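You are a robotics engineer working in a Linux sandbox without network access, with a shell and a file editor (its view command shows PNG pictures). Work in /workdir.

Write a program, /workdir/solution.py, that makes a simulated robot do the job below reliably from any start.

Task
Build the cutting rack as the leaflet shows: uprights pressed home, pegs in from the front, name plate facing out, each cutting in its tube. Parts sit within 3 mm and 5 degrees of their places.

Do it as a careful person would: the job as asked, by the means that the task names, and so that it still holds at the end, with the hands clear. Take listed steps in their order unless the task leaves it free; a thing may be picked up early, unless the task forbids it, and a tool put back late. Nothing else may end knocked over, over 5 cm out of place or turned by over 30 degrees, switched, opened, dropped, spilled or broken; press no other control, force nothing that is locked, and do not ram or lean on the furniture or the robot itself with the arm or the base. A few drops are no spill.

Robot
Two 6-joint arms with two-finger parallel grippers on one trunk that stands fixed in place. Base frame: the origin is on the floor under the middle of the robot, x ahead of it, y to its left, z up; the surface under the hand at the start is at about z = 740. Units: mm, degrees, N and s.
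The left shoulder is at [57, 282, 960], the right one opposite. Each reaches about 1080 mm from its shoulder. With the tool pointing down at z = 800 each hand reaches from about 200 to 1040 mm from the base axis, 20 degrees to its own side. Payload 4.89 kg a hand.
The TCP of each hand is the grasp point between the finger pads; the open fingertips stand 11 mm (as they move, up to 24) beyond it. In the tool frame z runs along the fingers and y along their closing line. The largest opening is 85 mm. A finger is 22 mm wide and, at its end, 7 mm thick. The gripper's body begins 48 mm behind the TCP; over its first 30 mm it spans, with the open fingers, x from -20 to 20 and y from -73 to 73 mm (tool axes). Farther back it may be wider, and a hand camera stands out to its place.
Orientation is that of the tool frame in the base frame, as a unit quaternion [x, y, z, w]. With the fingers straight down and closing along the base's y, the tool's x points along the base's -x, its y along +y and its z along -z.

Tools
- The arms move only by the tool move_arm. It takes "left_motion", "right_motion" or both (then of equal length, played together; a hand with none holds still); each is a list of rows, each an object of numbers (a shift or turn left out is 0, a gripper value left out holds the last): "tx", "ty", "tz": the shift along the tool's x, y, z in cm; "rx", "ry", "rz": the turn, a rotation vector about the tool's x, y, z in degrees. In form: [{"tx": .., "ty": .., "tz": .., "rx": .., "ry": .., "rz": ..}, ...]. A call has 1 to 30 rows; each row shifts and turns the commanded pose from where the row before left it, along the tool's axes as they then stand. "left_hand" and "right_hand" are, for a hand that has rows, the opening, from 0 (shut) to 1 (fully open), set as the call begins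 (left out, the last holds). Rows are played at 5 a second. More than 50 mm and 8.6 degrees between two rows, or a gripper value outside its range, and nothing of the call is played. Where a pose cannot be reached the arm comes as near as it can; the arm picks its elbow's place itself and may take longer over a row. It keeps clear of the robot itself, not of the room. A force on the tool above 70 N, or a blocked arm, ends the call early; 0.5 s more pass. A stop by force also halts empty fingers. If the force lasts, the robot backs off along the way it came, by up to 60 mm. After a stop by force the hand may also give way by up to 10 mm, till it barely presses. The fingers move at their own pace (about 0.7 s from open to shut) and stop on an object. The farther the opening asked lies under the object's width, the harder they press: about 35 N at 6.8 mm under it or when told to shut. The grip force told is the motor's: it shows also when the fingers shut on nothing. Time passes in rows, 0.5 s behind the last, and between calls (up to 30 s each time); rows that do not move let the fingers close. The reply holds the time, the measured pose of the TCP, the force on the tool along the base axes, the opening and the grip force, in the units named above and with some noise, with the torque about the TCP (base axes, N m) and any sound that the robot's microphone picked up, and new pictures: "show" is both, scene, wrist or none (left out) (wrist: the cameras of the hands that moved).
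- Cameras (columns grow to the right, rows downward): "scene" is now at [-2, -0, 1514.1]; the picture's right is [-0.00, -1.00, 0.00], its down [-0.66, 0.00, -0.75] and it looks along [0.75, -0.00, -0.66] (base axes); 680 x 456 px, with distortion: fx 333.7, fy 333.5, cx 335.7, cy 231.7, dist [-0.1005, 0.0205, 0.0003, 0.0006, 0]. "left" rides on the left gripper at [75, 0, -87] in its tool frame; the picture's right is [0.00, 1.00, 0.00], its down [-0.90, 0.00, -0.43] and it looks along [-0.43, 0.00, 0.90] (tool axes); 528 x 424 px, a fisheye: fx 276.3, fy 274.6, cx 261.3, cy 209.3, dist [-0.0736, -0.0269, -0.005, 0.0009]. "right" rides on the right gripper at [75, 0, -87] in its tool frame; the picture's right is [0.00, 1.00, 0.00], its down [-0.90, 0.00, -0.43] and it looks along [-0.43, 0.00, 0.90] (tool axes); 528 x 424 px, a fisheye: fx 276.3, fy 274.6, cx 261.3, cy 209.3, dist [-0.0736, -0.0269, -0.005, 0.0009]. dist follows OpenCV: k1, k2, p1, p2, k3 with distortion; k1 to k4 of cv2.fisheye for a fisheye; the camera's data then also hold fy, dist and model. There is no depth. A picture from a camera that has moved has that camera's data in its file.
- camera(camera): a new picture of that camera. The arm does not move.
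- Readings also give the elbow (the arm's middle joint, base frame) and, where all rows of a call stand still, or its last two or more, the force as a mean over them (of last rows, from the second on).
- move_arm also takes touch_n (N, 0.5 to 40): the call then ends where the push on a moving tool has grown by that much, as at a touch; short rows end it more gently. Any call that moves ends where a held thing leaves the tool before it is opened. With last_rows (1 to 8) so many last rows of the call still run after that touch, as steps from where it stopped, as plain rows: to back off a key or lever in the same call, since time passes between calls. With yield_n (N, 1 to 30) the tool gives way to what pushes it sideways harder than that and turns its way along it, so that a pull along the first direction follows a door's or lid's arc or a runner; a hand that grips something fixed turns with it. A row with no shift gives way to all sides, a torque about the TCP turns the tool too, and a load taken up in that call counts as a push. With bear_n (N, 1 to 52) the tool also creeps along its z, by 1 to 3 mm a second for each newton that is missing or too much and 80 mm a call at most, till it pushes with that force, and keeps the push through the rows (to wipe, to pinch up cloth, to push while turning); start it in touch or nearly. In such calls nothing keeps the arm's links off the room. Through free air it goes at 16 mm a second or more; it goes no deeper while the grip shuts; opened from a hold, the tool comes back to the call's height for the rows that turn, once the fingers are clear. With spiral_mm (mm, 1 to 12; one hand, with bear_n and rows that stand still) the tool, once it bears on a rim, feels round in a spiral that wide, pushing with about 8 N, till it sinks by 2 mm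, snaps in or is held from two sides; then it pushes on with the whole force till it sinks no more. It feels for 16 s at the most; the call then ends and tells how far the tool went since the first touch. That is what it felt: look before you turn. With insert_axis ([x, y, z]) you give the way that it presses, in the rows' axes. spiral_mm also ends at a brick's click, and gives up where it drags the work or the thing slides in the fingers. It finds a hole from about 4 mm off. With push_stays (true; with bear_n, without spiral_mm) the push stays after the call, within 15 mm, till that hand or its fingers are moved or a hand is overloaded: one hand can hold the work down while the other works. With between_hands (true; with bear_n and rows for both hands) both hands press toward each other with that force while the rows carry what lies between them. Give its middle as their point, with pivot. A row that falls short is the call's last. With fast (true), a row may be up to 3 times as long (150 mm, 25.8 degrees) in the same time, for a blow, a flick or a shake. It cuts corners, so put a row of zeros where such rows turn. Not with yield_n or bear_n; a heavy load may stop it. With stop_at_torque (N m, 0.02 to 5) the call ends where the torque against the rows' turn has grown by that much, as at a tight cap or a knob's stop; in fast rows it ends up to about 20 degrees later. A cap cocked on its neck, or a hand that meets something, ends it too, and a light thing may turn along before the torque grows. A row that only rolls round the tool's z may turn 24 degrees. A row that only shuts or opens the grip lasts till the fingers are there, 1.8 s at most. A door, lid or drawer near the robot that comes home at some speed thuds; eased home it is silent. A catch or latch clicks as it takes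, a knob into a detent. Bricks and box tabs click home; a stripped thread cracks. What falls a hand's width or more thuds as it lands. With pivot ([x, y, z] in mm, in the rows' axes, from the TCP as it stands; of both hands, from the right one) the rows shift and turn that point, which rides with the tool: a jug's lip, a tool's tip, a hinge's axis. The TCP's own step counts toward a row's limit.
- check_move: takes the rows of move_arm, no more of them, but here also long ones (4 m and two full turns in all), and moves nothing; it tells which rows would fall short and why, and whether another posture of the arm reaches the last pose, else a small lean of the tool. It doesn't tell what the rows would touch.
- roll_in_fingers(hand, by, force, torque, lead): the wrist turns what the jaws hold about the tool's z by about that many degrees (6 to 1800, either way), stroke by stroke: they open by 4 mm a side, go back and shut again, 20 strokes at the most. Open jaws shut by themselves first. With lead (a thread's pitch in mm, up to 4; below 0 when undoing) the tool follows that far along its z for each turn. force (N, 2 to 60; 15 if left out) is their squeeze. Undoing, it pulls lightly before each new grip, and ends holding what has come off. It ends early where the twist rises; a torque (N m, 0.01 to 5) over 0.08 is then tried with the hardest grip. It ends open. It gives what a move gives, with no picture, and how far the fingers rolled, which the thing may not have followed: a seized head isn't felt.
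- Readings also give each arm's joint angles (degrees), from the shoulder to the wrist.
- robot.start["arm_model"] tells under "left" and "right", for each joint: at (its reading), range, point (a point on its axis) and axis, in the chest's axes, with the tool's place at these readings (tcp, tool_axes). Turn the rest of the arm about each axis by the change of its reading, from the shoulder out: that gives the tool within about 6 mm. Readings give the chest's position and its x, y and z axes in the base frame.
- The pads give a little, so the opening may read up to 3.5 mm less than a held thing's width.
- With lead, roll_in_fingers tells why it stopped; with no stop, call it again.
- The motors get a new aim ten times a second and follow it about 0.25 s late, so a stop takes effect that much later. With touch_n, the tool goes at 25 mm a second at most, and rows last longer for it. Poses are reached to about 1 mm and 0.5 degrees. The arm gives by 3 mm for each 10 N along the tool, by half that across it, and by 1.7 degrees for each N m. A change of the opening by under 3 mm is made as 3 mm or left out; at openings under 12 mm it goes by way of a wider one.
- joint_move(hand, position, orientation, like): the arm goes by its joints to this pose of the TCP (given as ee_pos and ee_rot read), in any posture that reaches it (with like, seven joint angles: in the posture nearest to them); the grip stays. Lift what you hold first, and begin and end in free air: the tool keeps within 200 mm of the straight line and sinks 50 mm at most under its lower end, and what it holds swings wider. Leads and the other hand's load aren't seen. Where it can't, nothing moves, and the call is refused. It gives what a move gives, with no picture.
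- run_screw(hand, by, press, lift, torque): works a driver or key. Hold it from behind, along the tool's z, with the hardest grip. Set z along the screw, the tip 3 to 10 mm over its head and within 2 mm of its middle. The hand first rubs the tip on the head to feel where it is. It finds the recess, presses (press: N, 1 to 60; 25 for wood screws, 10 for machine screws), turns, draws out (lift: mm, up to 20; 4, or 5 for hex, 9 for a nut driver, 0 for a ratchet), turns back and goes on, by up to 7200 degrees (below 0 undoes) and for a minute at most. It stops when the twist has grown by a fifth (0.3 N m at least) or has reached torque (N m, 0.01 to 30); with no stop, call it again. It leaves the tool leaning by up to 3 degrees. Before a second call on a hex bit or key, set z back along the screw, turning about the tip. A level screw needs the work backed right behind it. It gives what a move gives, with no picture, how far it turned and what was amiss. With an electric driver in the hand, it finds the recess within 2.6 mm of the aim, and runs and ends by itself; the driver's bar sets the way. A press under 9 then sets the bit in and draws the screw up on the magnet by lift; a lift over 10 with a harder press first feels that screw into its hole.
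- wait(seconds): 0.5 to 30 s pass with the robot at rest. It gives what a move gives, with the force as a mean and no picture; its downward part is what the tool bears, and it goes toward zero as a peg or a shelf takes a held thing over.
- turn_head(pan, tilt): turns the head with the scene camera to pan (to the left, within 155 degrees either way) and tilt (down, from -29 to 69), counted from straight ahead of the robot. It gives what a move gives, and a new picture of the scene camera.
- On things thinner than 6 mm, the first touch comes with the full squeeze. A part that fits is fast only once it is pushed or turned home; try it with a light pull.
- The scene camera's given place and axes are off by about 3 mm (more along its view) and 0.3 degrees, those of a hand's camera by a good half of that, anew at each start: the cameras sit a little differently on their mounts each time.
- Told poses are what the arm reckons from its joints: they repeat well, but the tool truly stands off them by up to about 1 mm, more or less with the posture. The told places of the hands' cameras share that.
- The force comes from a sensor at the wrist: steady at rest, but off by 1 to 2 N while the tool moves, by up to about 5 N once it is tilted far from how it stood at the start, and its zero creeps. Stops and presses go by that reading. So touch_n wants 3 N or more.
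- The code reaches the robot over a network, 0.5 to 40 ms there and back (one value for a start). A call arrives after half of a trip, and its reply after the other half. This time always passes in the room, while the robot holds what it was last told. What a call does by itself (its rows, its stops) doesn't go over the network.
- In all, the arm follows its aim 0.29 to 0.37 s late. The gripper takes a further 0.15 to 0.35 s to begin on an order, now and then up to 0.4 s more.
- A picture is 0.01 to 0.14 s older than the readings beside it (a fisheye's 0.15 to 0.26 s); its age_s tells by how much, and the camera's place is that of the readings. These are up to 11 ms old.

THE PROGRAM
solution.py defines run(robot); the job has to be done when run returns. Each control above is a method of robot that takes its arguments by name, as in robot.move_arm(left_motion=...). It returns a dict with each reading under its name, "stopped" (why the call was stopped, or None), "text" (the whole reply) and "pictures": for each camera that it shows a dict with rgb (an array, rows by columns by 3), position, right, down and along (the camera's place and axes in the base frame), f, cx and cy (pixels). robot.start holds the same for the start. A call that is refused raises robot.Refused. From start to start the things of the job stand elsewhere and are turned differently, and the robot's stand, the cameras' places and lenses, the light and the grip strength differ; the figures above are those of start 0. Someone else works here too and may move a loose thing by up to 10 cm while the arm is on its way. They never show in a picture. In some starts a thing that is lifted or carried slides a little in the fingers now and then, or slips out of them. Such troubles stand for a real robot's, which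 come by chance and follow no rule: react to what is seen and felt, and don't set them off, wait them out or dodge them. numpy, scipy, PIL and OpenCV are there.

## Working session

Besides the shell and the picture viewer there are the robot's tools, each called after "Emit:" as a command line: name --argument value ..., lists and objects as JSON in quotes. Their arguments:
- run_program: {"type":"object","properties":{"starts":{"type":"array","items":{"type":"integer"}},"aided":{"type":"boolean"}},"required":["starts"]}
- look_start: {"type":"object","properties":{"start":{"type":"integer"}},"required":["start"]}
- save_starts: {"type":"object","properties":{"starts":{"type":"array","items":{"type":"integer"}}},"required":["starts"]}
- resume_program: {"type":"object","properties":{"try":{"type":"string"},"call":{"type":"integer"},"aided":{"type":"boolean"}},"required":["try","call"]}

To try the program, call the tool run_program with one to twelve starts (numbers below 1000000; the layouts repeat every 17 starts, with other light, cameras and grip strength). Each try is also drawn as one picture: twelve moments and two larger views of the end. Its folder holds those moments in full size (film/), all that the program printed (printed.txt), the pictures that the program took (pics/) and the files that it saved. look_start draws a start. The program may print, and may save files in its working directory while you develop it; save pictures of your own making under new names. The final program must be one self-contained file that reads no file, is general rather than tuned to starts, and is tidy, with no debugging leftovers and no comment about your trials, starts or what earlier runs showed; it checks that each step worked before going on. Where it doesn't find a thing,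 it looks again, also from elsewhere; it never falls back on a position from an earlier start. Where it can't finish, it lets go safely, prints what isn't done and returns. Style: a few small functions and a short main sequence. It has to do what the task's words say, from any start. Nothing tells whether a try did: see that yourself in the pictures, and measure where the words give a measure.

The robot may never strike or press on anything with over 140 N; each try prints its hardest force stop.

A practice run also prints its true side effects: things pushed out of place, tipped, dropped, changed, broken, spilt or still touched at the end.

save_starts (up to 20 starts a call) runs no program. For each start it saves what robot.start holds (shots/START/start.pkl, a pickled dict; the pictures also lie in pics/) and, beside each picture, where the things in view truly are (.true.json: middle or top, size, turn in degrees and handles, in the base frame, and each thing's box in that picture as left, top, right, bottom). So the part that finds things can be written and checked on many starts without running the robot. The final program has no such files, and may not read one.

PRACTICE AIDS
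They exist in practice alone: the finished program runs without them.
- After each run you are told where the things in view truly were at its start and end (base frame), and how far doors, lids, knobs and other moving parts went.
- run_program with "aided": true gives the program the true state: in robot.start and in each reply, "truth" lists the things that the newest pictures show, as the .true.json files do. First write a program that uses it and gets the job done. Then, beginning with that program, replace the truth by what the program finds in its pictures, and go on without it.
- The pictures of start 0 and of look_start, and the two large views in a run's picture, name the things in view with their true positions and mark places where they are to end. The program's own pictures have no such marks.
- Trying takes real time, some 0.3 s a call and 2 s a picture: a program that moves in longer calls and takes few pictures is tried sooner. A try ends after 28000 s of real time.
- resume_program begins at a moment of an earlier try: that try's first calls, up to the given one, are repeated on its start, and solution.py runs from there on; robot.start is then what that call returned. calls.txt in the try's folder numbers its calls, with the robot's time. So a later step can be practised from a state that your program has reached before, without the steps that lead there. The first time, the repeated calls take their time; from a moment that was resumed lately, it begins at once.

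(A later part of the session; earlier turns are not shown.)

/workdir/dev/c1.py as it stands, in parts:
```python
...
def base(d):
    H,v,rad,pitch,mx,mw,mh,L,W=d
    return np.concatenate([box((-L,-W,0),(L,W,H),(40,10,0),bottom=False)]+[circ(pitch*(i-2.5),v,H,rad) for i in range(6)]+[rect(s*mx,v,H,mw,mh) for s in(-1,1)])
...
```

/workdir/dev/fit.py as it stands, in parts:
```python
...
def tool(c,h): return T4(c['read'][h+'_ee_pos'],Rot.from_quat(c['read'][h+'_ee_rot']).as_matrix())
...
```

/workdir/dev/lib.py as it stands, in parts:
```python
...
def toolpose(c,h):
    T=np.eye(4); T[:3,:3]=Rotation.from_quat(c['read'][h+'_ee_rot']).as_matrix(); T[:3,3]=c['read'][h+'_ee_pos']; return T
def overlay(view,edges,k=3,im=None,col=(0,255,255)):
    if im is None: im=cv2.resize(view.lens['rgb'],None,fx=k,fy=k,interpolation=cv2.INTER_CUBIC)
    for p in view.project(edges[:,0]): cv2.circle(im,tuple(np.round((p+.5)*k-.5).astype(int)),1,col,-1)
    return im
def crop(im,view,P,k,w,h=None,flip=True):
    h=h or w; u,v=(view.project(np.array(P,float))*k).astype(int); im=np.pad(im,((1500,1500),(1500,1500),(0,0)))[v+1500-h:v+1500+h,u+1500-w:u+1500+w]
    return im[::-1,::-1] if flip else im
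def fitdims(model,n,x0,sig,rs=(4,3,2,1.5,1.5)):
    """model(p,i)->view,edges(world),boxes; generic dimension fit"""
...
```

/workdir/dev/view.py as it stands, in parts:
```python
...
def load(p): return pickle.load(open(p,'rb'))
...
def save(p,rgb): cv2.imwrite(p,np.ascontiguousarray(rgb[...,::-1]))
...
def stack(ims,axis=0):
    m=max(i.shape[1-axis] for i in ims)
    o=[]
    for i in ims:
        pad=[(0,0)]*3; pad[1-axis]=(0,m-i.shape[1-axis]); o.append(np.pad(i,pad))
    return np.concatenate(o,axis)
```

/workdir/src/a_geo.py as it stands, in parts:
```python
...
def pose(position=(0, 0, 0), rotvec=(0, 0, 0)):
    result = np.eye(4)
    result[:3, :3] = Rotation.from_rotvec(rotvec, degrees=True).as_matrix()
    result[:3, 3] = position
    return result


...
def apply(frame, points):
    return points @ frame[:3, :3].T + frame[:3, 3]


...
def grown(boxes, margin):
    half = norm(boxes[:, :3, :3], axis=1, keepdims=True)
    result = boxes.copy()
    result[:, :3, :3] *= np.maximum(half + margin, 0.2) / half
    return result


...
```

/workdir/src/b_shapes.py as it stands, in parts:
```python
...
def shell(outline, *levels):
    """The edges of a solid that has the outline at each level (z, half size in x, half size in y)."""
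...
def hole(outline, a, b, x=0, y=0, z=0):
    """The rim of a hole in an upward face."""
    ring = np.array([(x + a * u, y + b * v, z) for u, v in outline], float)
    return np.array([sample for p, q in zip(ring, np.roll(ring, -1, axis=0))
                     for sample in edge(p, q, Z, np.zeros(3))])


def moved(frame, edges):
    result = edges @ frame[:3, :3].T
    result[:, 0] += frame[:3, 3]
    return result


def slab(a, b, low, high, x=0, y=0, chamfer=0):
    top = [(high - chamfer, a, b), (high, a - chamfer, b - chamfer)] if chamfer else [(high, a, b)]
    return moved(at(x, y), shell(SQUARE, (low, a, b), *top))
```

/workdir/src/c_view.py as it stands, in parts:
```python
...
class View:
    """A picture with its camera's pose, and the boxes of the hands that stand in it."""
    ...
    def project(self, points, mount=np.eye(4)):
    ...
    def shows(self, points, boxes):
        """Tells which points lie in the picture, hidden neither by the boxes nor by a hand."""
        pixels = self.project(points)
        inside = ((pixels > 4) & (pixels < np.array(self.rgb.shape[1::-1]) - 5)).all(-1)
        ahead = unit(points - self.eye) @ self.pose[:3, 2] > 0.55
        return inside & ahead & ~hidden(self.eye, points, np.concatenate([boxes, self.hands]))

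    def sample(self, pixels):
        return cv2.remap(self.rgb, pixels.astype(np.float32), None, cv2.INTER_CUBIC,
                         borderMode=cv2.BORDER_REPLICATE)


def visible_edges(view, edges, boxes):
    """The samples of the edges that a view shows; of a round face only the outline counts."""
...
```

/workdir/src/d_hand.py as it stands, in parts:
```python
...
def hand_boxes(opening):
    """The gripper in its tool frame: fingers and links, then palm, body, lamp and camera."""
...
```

View /workdir/tmp/a.png

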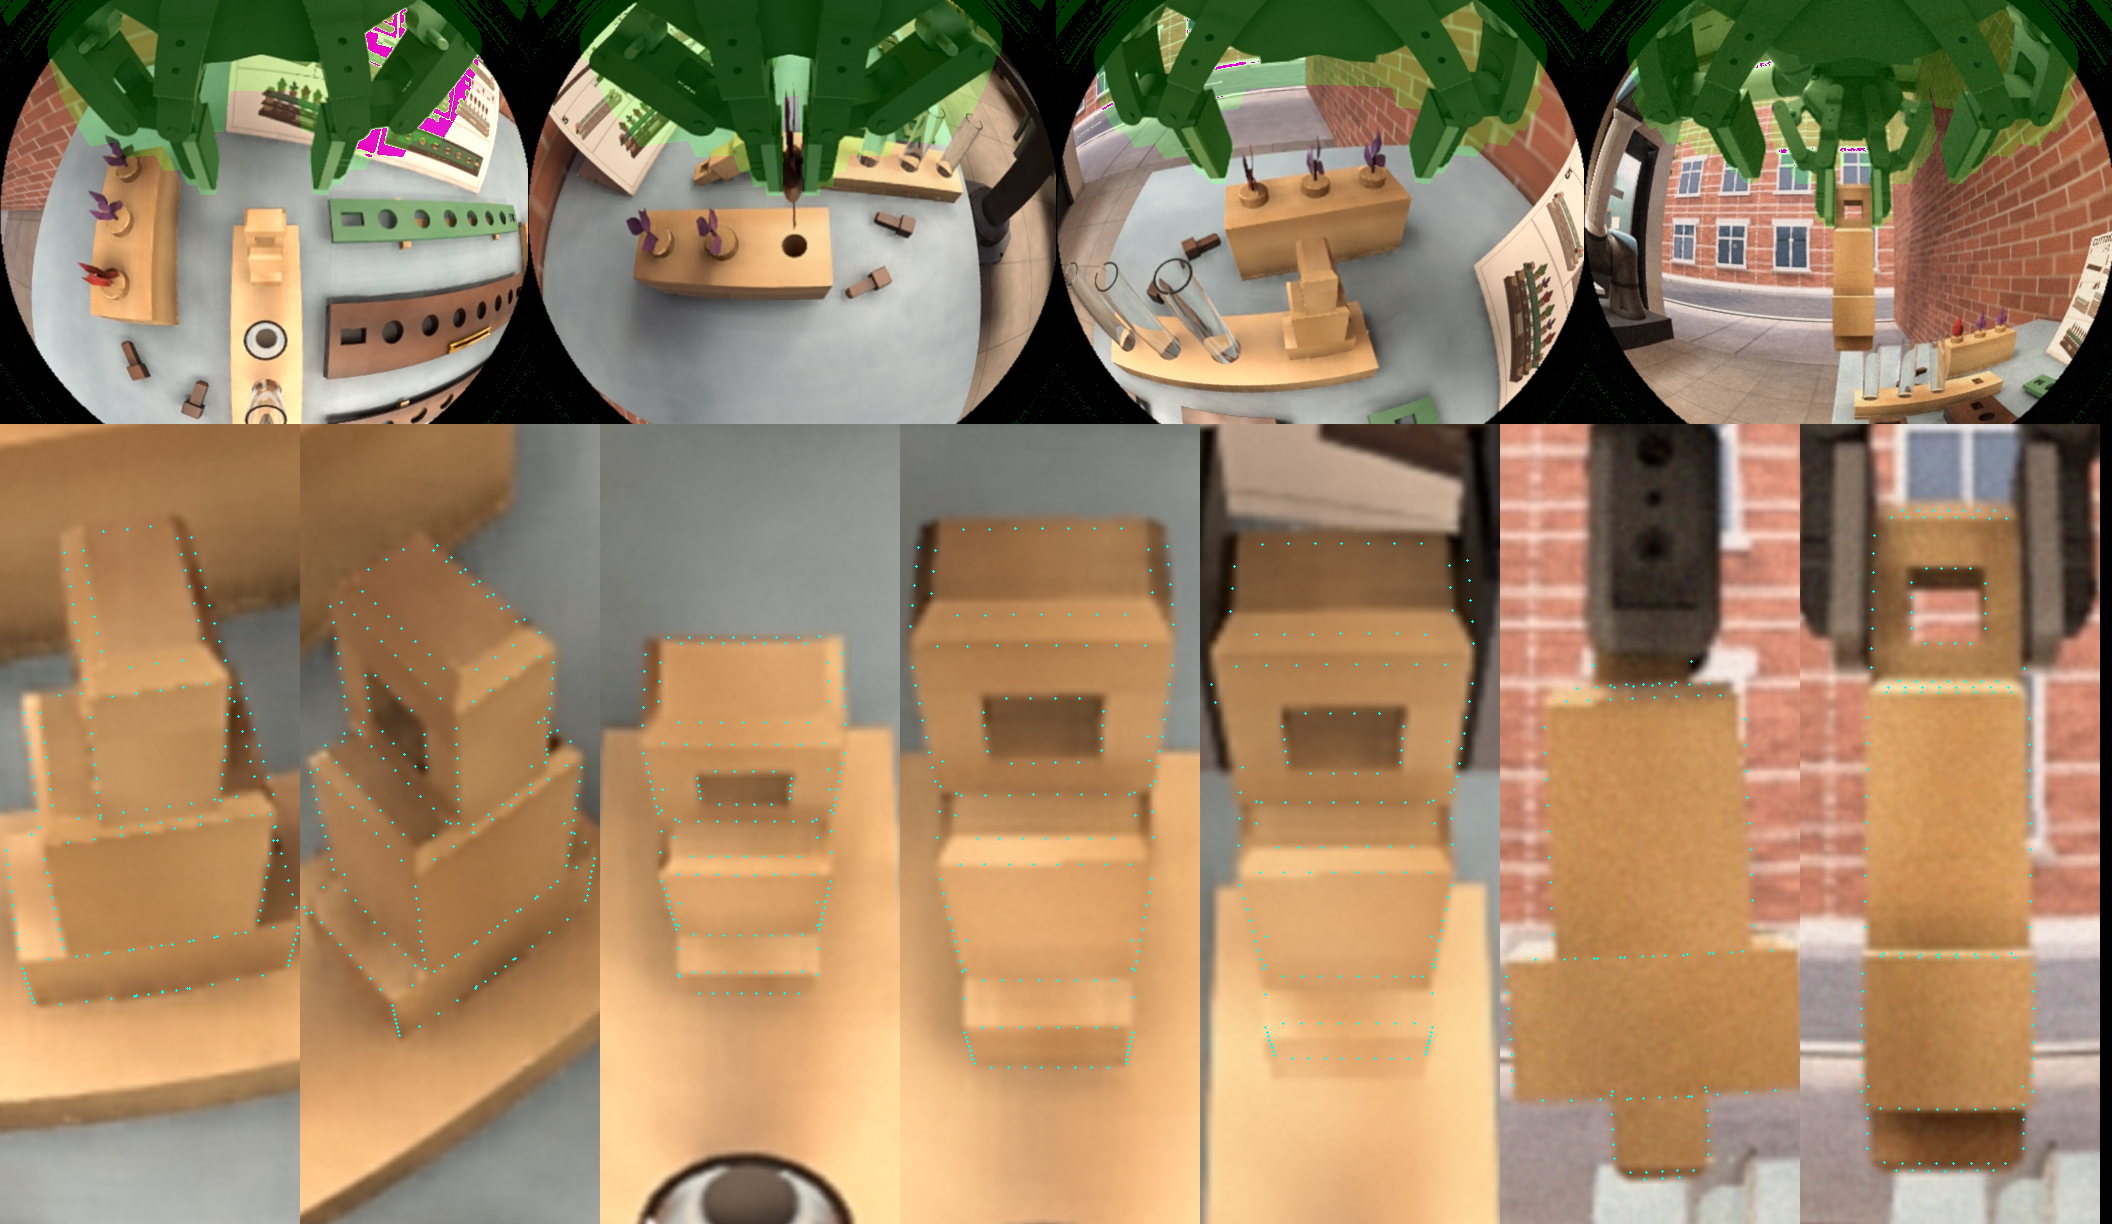

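```bash
cd /workdir && cat > dev/m3.py <<'EOF'
from lib import *
cal=load('/workdir/tmp/cal0.pkl'); r='/workdir/runs/007_start0/'
def L(n,h,r=r):
    c=load(r+n+'.pkl'); H=[toolpose(c,k)@hand_boxes(c['read'][k+'_opening']) [:(-1 if k==h else None)] for k in('left','right')]
    v=View(c,pose(cal[h][:3],cal[h][3:]),np.concatenate(H)); v.tool=toolpose(c,'left'); return v
W=[L(n,'left') for n in('upL0','upL1','upL2','up_pre','up_at','up_held')]+[L('up_'+k,'right') for k in 'abcd']
def m(p,i):
    w,d1,d2,d3,h1,h2,h3,c,c2,hz,hw,hh,tl,tw,td=p[:15]; cz,c2z=p[30:32]
    E=[slab(d1,w,0,h1),shell(SQUARE,(h1,d2,w),(h2-c2z,d2,w),(h2,d2-c2,w-c2)),shell(SQUARE,(h2,d3,w),(h3-cz,d3,w),(h3,d3-c,w-c)),shell(SQUARE,(-tl,td-2,tw-2),(2-tl,td,tw),(0,td,tw))]
    E+=[moved(at(yaw=a)@pose((0,0,hz),(0,90,0)),hole(SQUARE,hh,hw,z=d3)) for a in(0,180)]
    B=np.array([box(d1,w,(0,h1)),box(d2,w,(h1,h2)),box(d3,w,(h2,h3)),box(td,tw,(-tl,0))])
    if i<5: T=pose(p[15:18],p[18:21]); B=np.concatenate([B,[box(60,33,(-30,1.4))]])
    elif i==5: T=W[i].tool@pose(p[32:35],(0,p[35],0))@pose(rotvec=(0,180,0))
    else: T=at(*p[27:30])@W[i].tool@pose(p[21:24],p[24:27])@pose(rotvec=(0,180,0))
    return W[i],moved(T,np.concatenate(E)),T@B
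p=fitdims(m,10,[13,24,16,8,24.5,69.5,103,2.2,2,84,6.5,6.5,16,13,8, 936.6,316.5,770,0,0,0, -1,0,97.5,0,-2.6,0, 0,0,0, 3,2.5, 2.5,0,99,0],[.5]*4+[2]*3+[1,1,2,.5,.5,1,.5,.5]+[3,2,2,1,2,2]+[2,.3,2,.3,2,.3]+[1]*3+[1,1]+[2,.5,2,2])
print(p[:15],p[15:21],p[21:27],p[27:],W[4].tool[:3,3])
ims=[]
for i in (0,1,2,4,5,8,9):
    v,E,B=m(p,i); ims.append(crop(overlay(v,visible_edges(v,E,grown(B,-1.5)),4),v,B[1,:3,3],4,150,400))
row1=stack(ims,1)
# holder and tubes
W=[L(n,'left') for n in('upL0','upL1','upL2','up_pre','up_at')]+[L('left_side','left','/workdir/runs/006_start0/')]
def m(p,i):
    x0,x1,w,h,ro,ri,zt=p[3:10]; T=at(p[0],p[1],740,p[2])
    E=[slab((x1-x0)/2,w,0,h,x=(x0+x1)/2)]+[hole(ROUND,q,q,55*k,0,zt) for k in(-1,0,1) for q in(ro,ri)]
    B=np.array([box((x0,x1),w,(0,h))]+[box((55*k-12.5,55*k+12.5),12.5,(8,128)) for k in(-1,0,1)]+[box((106,154),14,(30,132))])
    return W[i],moved(T,np.concatenate(E)),T@B
p=fitdims(m,6,[807,315.5,.4,-81.5,170,33,30,12.5,10.8,128],[1,1,.5,2,2,1,1,.5,.5,1]); print('holder',p)
ims=[]
for i in (0,2,3,4):
    v,E,B=m(p,i); ims.append(crop(overlay(v,visible_edges(v,E,grown(B,-1.5)),3),v,B[3,:3,3],3,260,400))
row2=stack(ims,1)
save('/workdir/tmp/a.png',stack([row1,row2]))
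W=[L(n,'left') for n in('upL0','upL1','up_pre','cut_pre','cut_at')]+[L('left_side','left','/workdir/runs/006_start0/')]
def m(p,i):
    l,w,h,r,hc,ch,pi=p[3:10]; T=at(p[0],p[1],740,p[2])
    E=[slab(l,w,0,h)]+[moved(at(pi*k),shell(ROUND,(h,r,r),(hc,r,r))) for k in(-1,0,1)]
    B=np.array([box(l,w,(0,h))]+[box((60*k-10,60*k+10),10,(75,87)) for k in(-1,0,1)]+[box((60*k-4,60*k+4),19,(87,136)) for k in(-1,0,1)])
    return W[i],moved(T,np.concatenate(E)),T@B
p=fitdims(m,6,[956.5,452.5,5,90,35,75,14,87,1,60],[1,1,.5,2,2,1,1,1,.5,1]); print('block',p)
ims=[]
for i in (0,3,4):
    v,E,B=m(p,i); ims.append(crop(overlay(v,visible_edges(v,E,grown(B,-1.5)),4),v,B[1,:3,3],4,350,260))
save('/workdir/tmp/b.png',stack(ims,1))
EOF
python3 dev/m3.py
```

```text
support 0.76 1617
[ 13.09  23.96  16.05   7.99  24.59  69.76 103.9    2.4    1.95  83.9    6.44   6.74  15.62  13.28   7.87] [936.6  316.5  770.26  -0.15   0.1    0.06] [-1.37 -0.02 97.33  0.26 -2.74  0.01] [-0.16  0.03  0.04  3.84  3.34  2.59  0.16 98.73  0.65] [939.2 316.6 868.1]
support 0.95 725
holder [806.68 315.66   0.45 -80.53 169.91  33.01  29.44  12.35  10.79 128.44]
support 0.86 1029
block [956.57 452.53   5.43  89.69  35.01  75.2   13.83  85.99   1.    60.18]
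```

View /workdir/tmp/a.png

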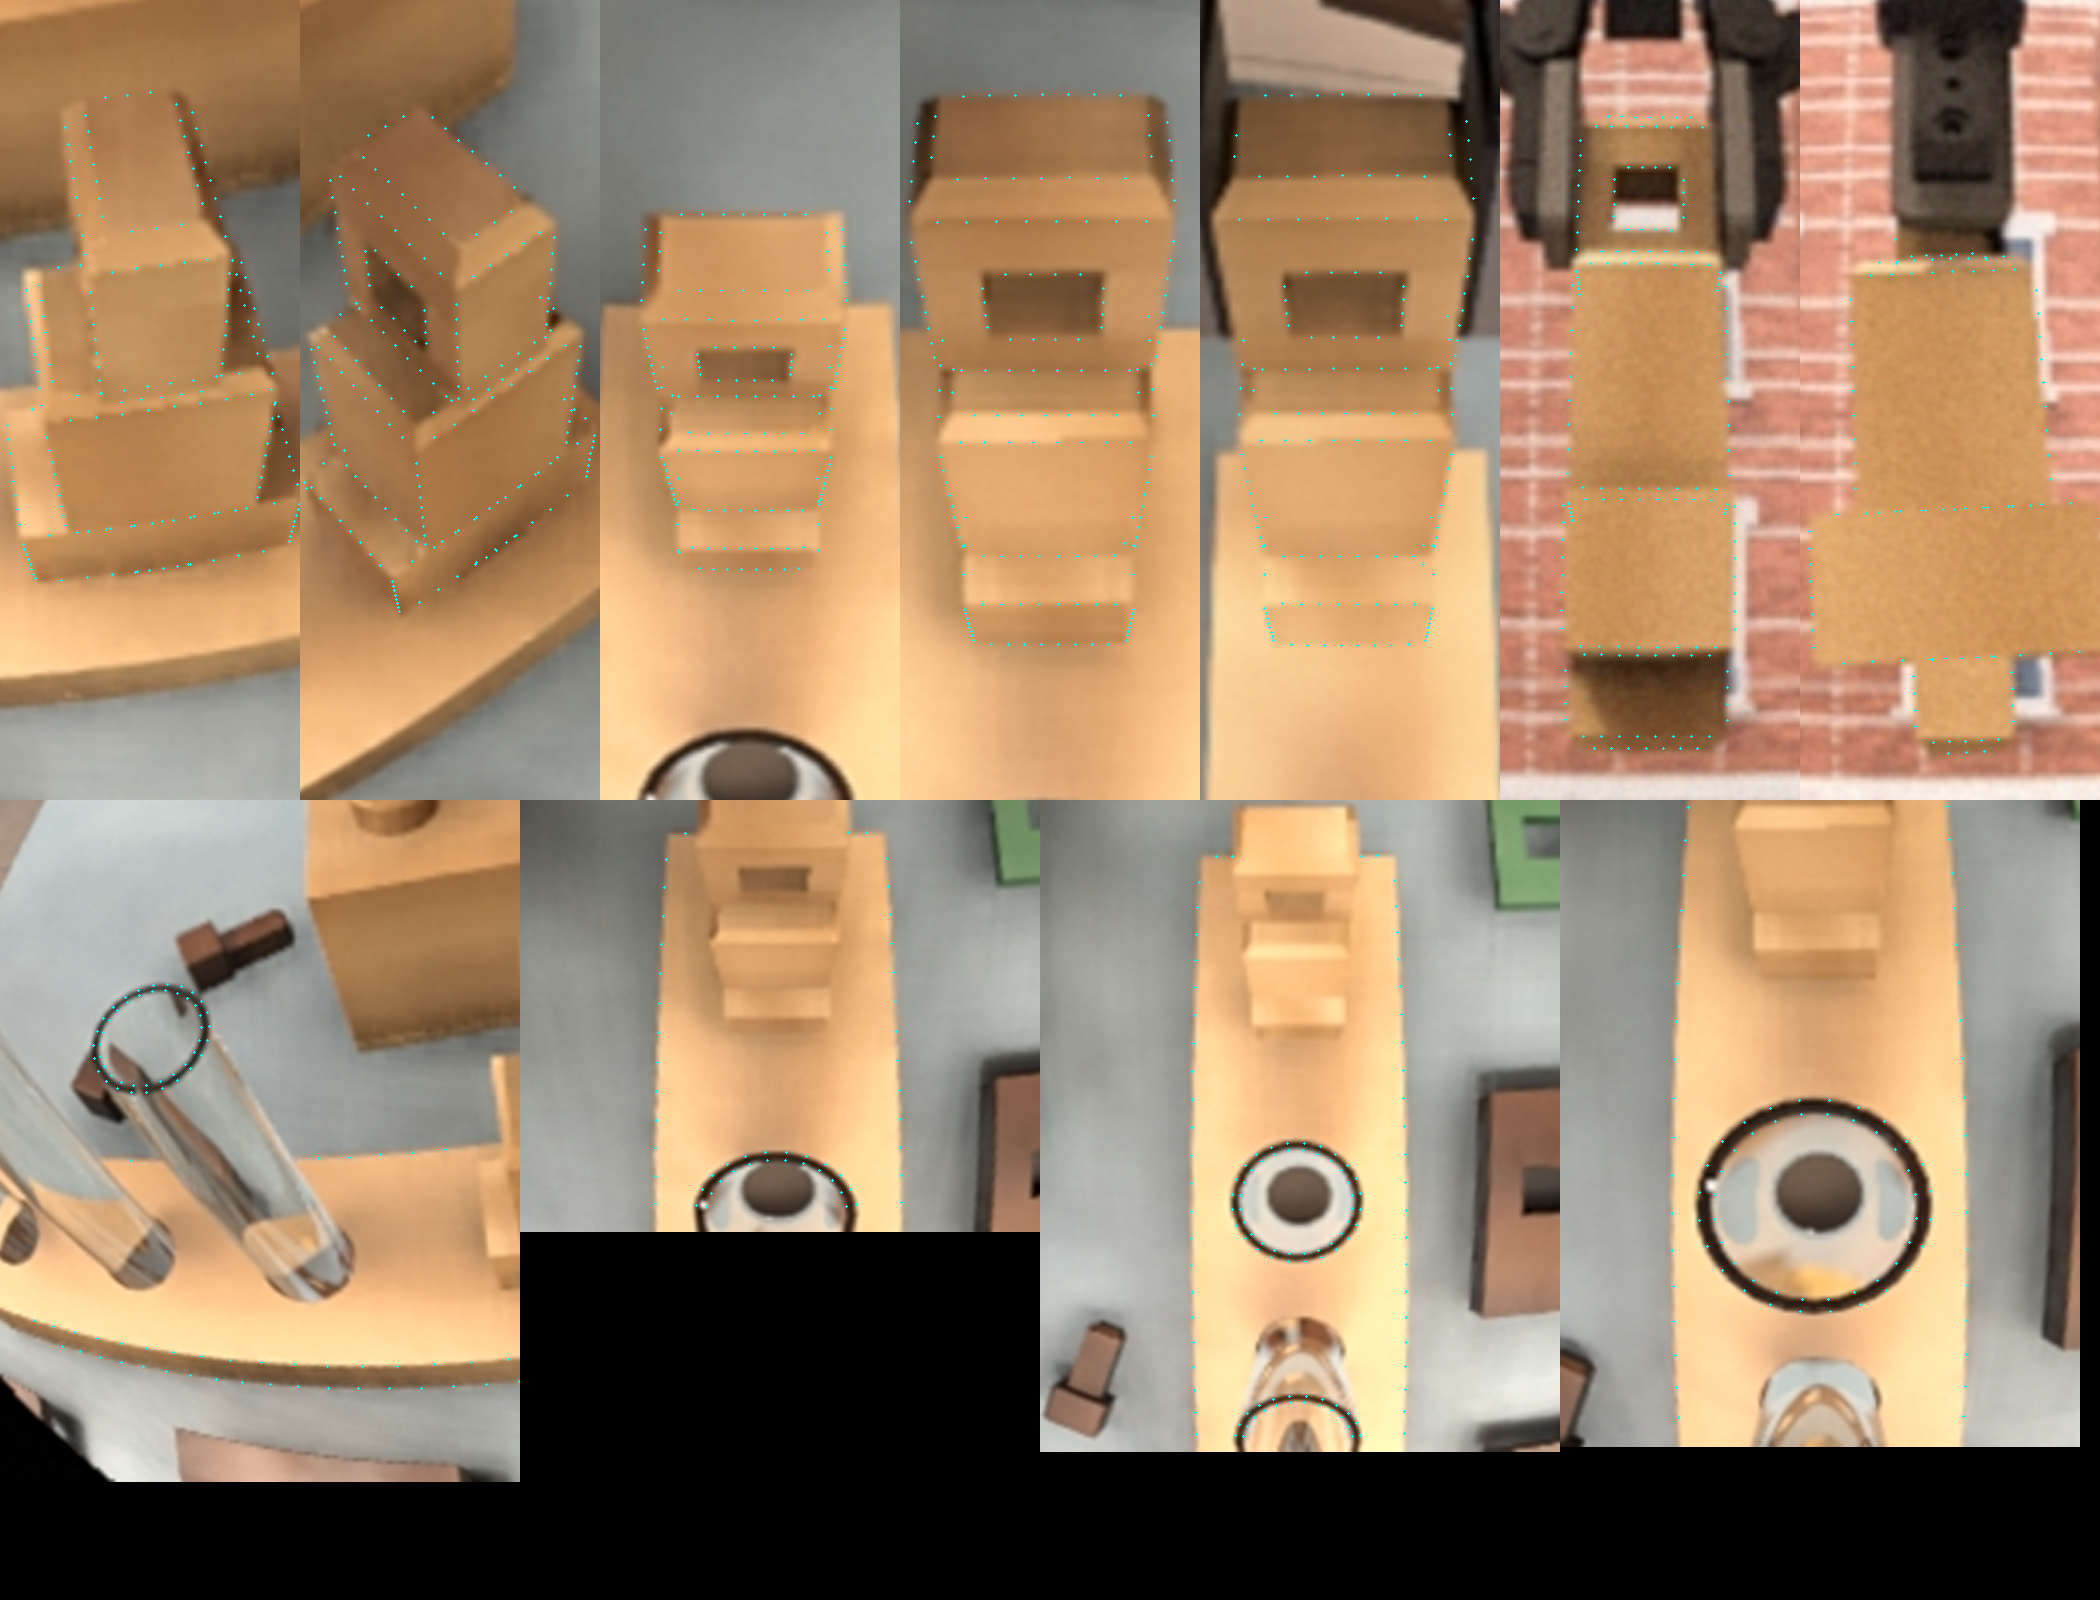

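View /workdir/tmp/b.png

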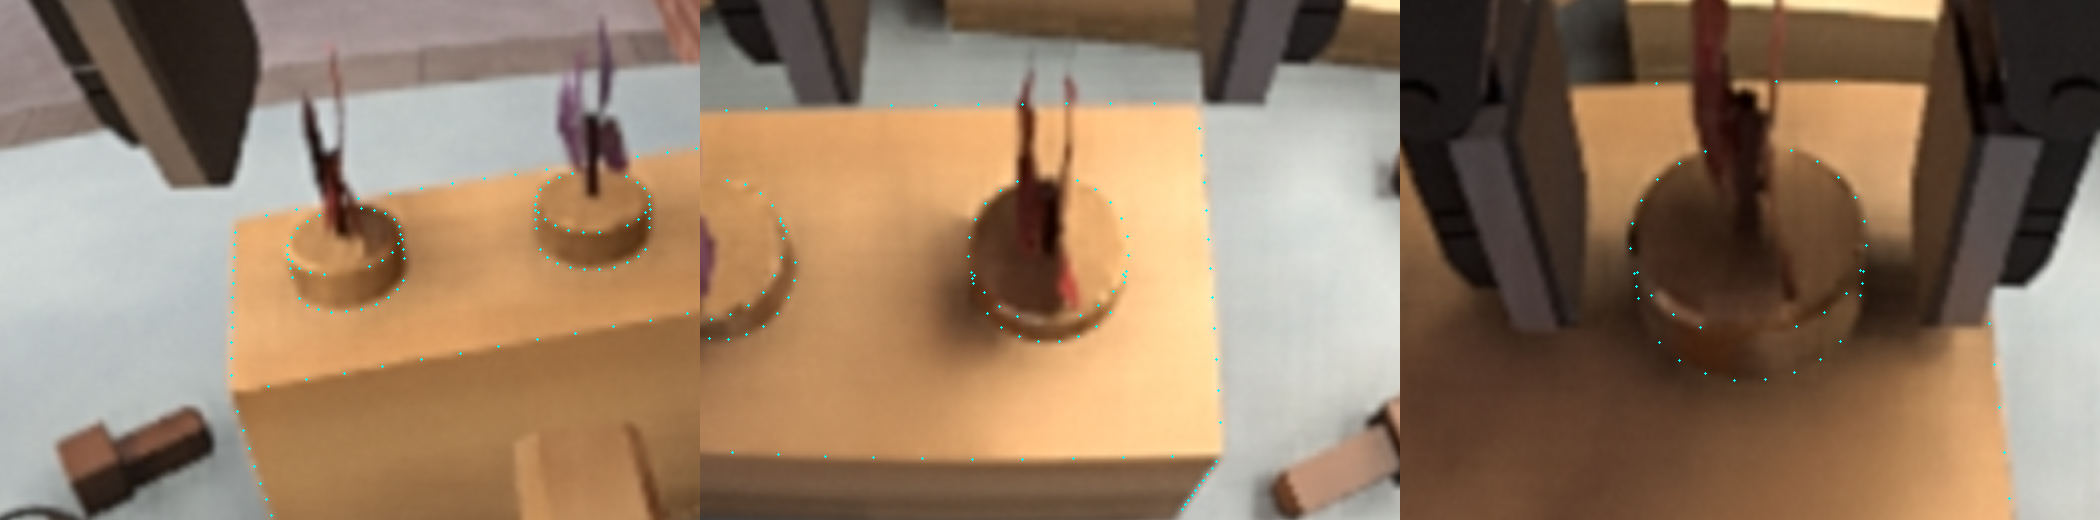

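```bash
cd /workdir && cat > dev/col.py <<'EOF'
from lib import *
import collections
S=collections.defaultdict(list)
for s in range(9):
  r=f'/workdir/runs/006_start{s}/'
  tr=[t for n in('scene','left_side','right_side') for t in load(r+n+'.pkl')['truth']]
  for n in ('scene','left_side','right_side','left_cal0'):
    c=load(r+n+'.pkl'); h=n.split('_')[0]
    H=(toolpose(c,h)@hand_boxes(85)[:-1]) if n!='scene' else np.zeros((0,4,4))
    v=View(c,np.eye(4),H); base=[t for t in tr if t['name']=='rack base'][0]['centre']
    g=np.stack(np.meshgrid(np.arange(-150,200,10)+base[0],np.arange(-500,500,10)+base[1],[740]),-1).reshape(-1,3).astype(float)
    g=g[v.shows(g,np.zeros((0,4,4)))]; px=v.sample(v.project(g)[None])[0]; L=np.log(px.clip(0)+8)
    ch=lambda L:np.stack([L[...,0]-L[...,1],L[...,2]-L[...,1],L[...,1]],-1)
    f=ch(L); bl=f[:,1]-f[:,0]; t=np.median(f[bl>np.median(bl)],0)
    S['ref'].append(t[None])
    tab=f[bl>np.percentile(bl,45)]-t; S['table'].append(tab)
    def add(name,P):
        P=np.array(P,float); P=P[v.shows(P,np.zeros((0,4,4)))]
        if len(P): S[name].append(ch(np.log(v.sample(v.project(P)[None])[0].clip(0)+8))-t)
    seen=set()
    for q in tr:
        if tuple(q['centre']) in seen: continue
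        seen.add(tuple(q['centre'])); T=at(q['centre'][0],q['centre'][1],740,q['yaw']+90); nm=q['name']
        if nm=='rack base': add('base',apply(T,np.array([[28,y,24] for y in range(-180,181,40)])))
        if 'rail' in nm: add(nm,apply(T,np.array([[0,y,20] for y in range(-104,105,52)])))
        if 'peg' in nm: add('peg',apply(T,np.array([[-15,0,16]])))
        if 'tube' in nm: add('holder',apply(T,np.array([[0,22,30],[0,-22,30]])))
        if 'cutting' in nm: add(nm,apply(T,np.array([[0,0,112],[0,4,108],[0,-4,108]]))); add('block',apply(T,np.array([[0,26,75],[0,-26,75]])))
for k,v in S.items():
    v=np.concatenate(v); print(f'{k:20s}',len(v),*[np.percentile(v[:,i],[5,25,50,75,95]) for i in range(3)])
EOF
python3 dev/col.py
```

```text
ref                  36 [-0.08 -0.07 -0.05 -0.03 -0.  ] [-0.08 -0.06 -0.04 -0.03 -0.01] [4.1  4.77 4.96 5.04 5.16]
table                54512 [-0.22 -0.01  0.    0.02  0.1 ] [-0.32 -0.03 -0.    0.01  0.04] [-0.61 -0.19 -0.02  0.09  0.36]
base                 359 [0.39 0.41 0.43 0.45 0.47] [-0.38 -0.33 -0.3  -0.27 -0.23] [-0.9  -0.69 -0.61 -0.54 -0.39]
peg                  49 [0.23 0.31 0.35 0.39 0.45] [-0.32 -0.26 -0.2  -0.15 -0.1 ] [-1.34 -0.82 -0.59 -0.31  0.09]
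dark rail            161 [0.32 0.37 0.41 0.43 0.46] [-0.36 -0.3  -0.27 -0.24 -0.19] [-0.59 -0.46 -0.37 -0.17  0.11]
green rail           164 [-0.27 -0.25 -0.23 -0.22 -0.19] [-0.37 -0.35 -0.34 -0.32 -0.28] [-0.31 -0.21 -0.13 -0.08 -0.  ]
holder               273 [0.02 0.15 0.28 0.32 0.35] [-0.4  -0.37 -0.32 -0.13 -0.02] [-0.2   0.04  0.16  0.24  0.63]
pothos cutting       108 [-0.05 -0.02  0.02  0.09  0.22] [-1.14 -1.02 -0.96 -0.81 -0.4 ] [-0.68 -0.38 -0.24 -0.13  0.02]
block                226 [0.26 0.3  0.33 0.36 0.72] [-0.44 -0.39 -0.37 -0.34 -0.23] [-0.95 -0.23  0.01  0.16  0.35]
inch plant cutting   146 [0.05 0.35 0.46 0.53 0.6 ] [-0.09  0.08  0.23  0.32  0.42] [-1.25 -1.01 -0.78 -0.56 -0.01]
coleus cutting       81 [0.1  0.82 1.05 1.14 1.27] [-0.37 -0.22 -0.16 -0.1   0.01] [-1.61 -1.19 -1.05 -0.79 -0.29]
```

```bash
cd /workdir && python3 -c "
import pickle,numpy as np,json
for s in (0,5,11):
    d=pickle.load(open(f'shots/{s}/start.pkl','rb'))
    if s==0: print(list(d.keys())); print(json.dumps(d['arm_model']['left'])[:1500])
    print(s,d['chest position'],d['chest axes'],[ (j['point']) for j in d['arm_model']['left']['joints'][:2]] if isinstance(d['arm_model']['left'],dict) and 'joints' in d['arm_model']['left'] else None, d['left_ee_pos'],d['right_ee_pos'])
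"; cat runs/007_start0/calls.txt | sed -n '1,3p;20,24p' | cut -c1-300
```

```text
['stopped', 'text', 'clock', 'left_ee_pos', 'left_ee_rot', 'left_ft_force', 'left_torque', 'left_opening', 'left_grip_force', 'left_joint angles', 'left_elbow', 'right_ee_pos', 'right_ee_rot', 'right_ft_force', 'right_torque', 'right_opening', 'right_grip_force', 'right_joint angles', 'right_elbow', 'chest position', 'chest axes', 'head pan, tilt', 'pictures', 'arm_model']
{"at": [1.04, 8.68, 0.0, 98.67, 107.35, 89.97, 1.08], "range": [[-170.0, 170.0], [-95.0, 112.0], [0.0, 0.0], [2.0, 164.0], [-66.0, 273.0], [-170.0, 170.0], [-175.0, 175.0]], "point": [[60.0, 420.0, 0.0], [57.5, 282.0, 0.0], [57.5, 282.0, 0.0], [124.0, 411.8, 420.1], [498.1, 405.1, 303.2], [495.8, 278.1, 303.2], [595.8, 276.2, 203.2]], "axis": [[0.0, 0.0, -1.0], [0.0181, 0.9998, 0.0], [0.0, 0.0, 0.0], [0.0181, 0.9998, 0.0], [-0.0181, -0.9998, 0.0], [0.9998, -0.0181, -0.0001], [0.0001, 0.0006, 1.0]], "slides": [false, false, false, false, false, false, false], "tcp": [595.8, 276.1, 61.2], "tool_axes": [[-1.0, -0.0007, 0.0001], [-0.0007, 1.0, -0.0006], [-0.0001, -0.0006, -1.0]]}
0 [0.1, -0.0, 959.9] [[1.0, 0.0, 0.0], [0.0, 1.0, 0.0], [0.0, 0.0, 1.0]] None [595.9, 276.1, 1021.2] [678.5, -229.4, 1007.6]
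5 [0.0, 0.0, 959.8] [[1.0, 0.0, 0.0], [0.0, 1.0, 0.0], [0.0, 0.0, 1.0]] None [672.3, 406.2, 1035.9] [535.6, -164.7, 1005.1]
11 [-0.2, 0.0, 959.9] [[1.0, 0.0, 0.0], [0.0, 1.0, 0.0], [0.0, 0.0, 1.0]] None [587.5, 156.7, 1005.2] [602.2, -427.7, 1090.3]
1 1.6 s move_arm
2 4.0 s move_arm
3 6.0 s move_arm
20 28.1 s move_arm
21 29.1 s wait
22 29.2 s camera
23 32.8 s move_arm
24 33.8 s wait
```

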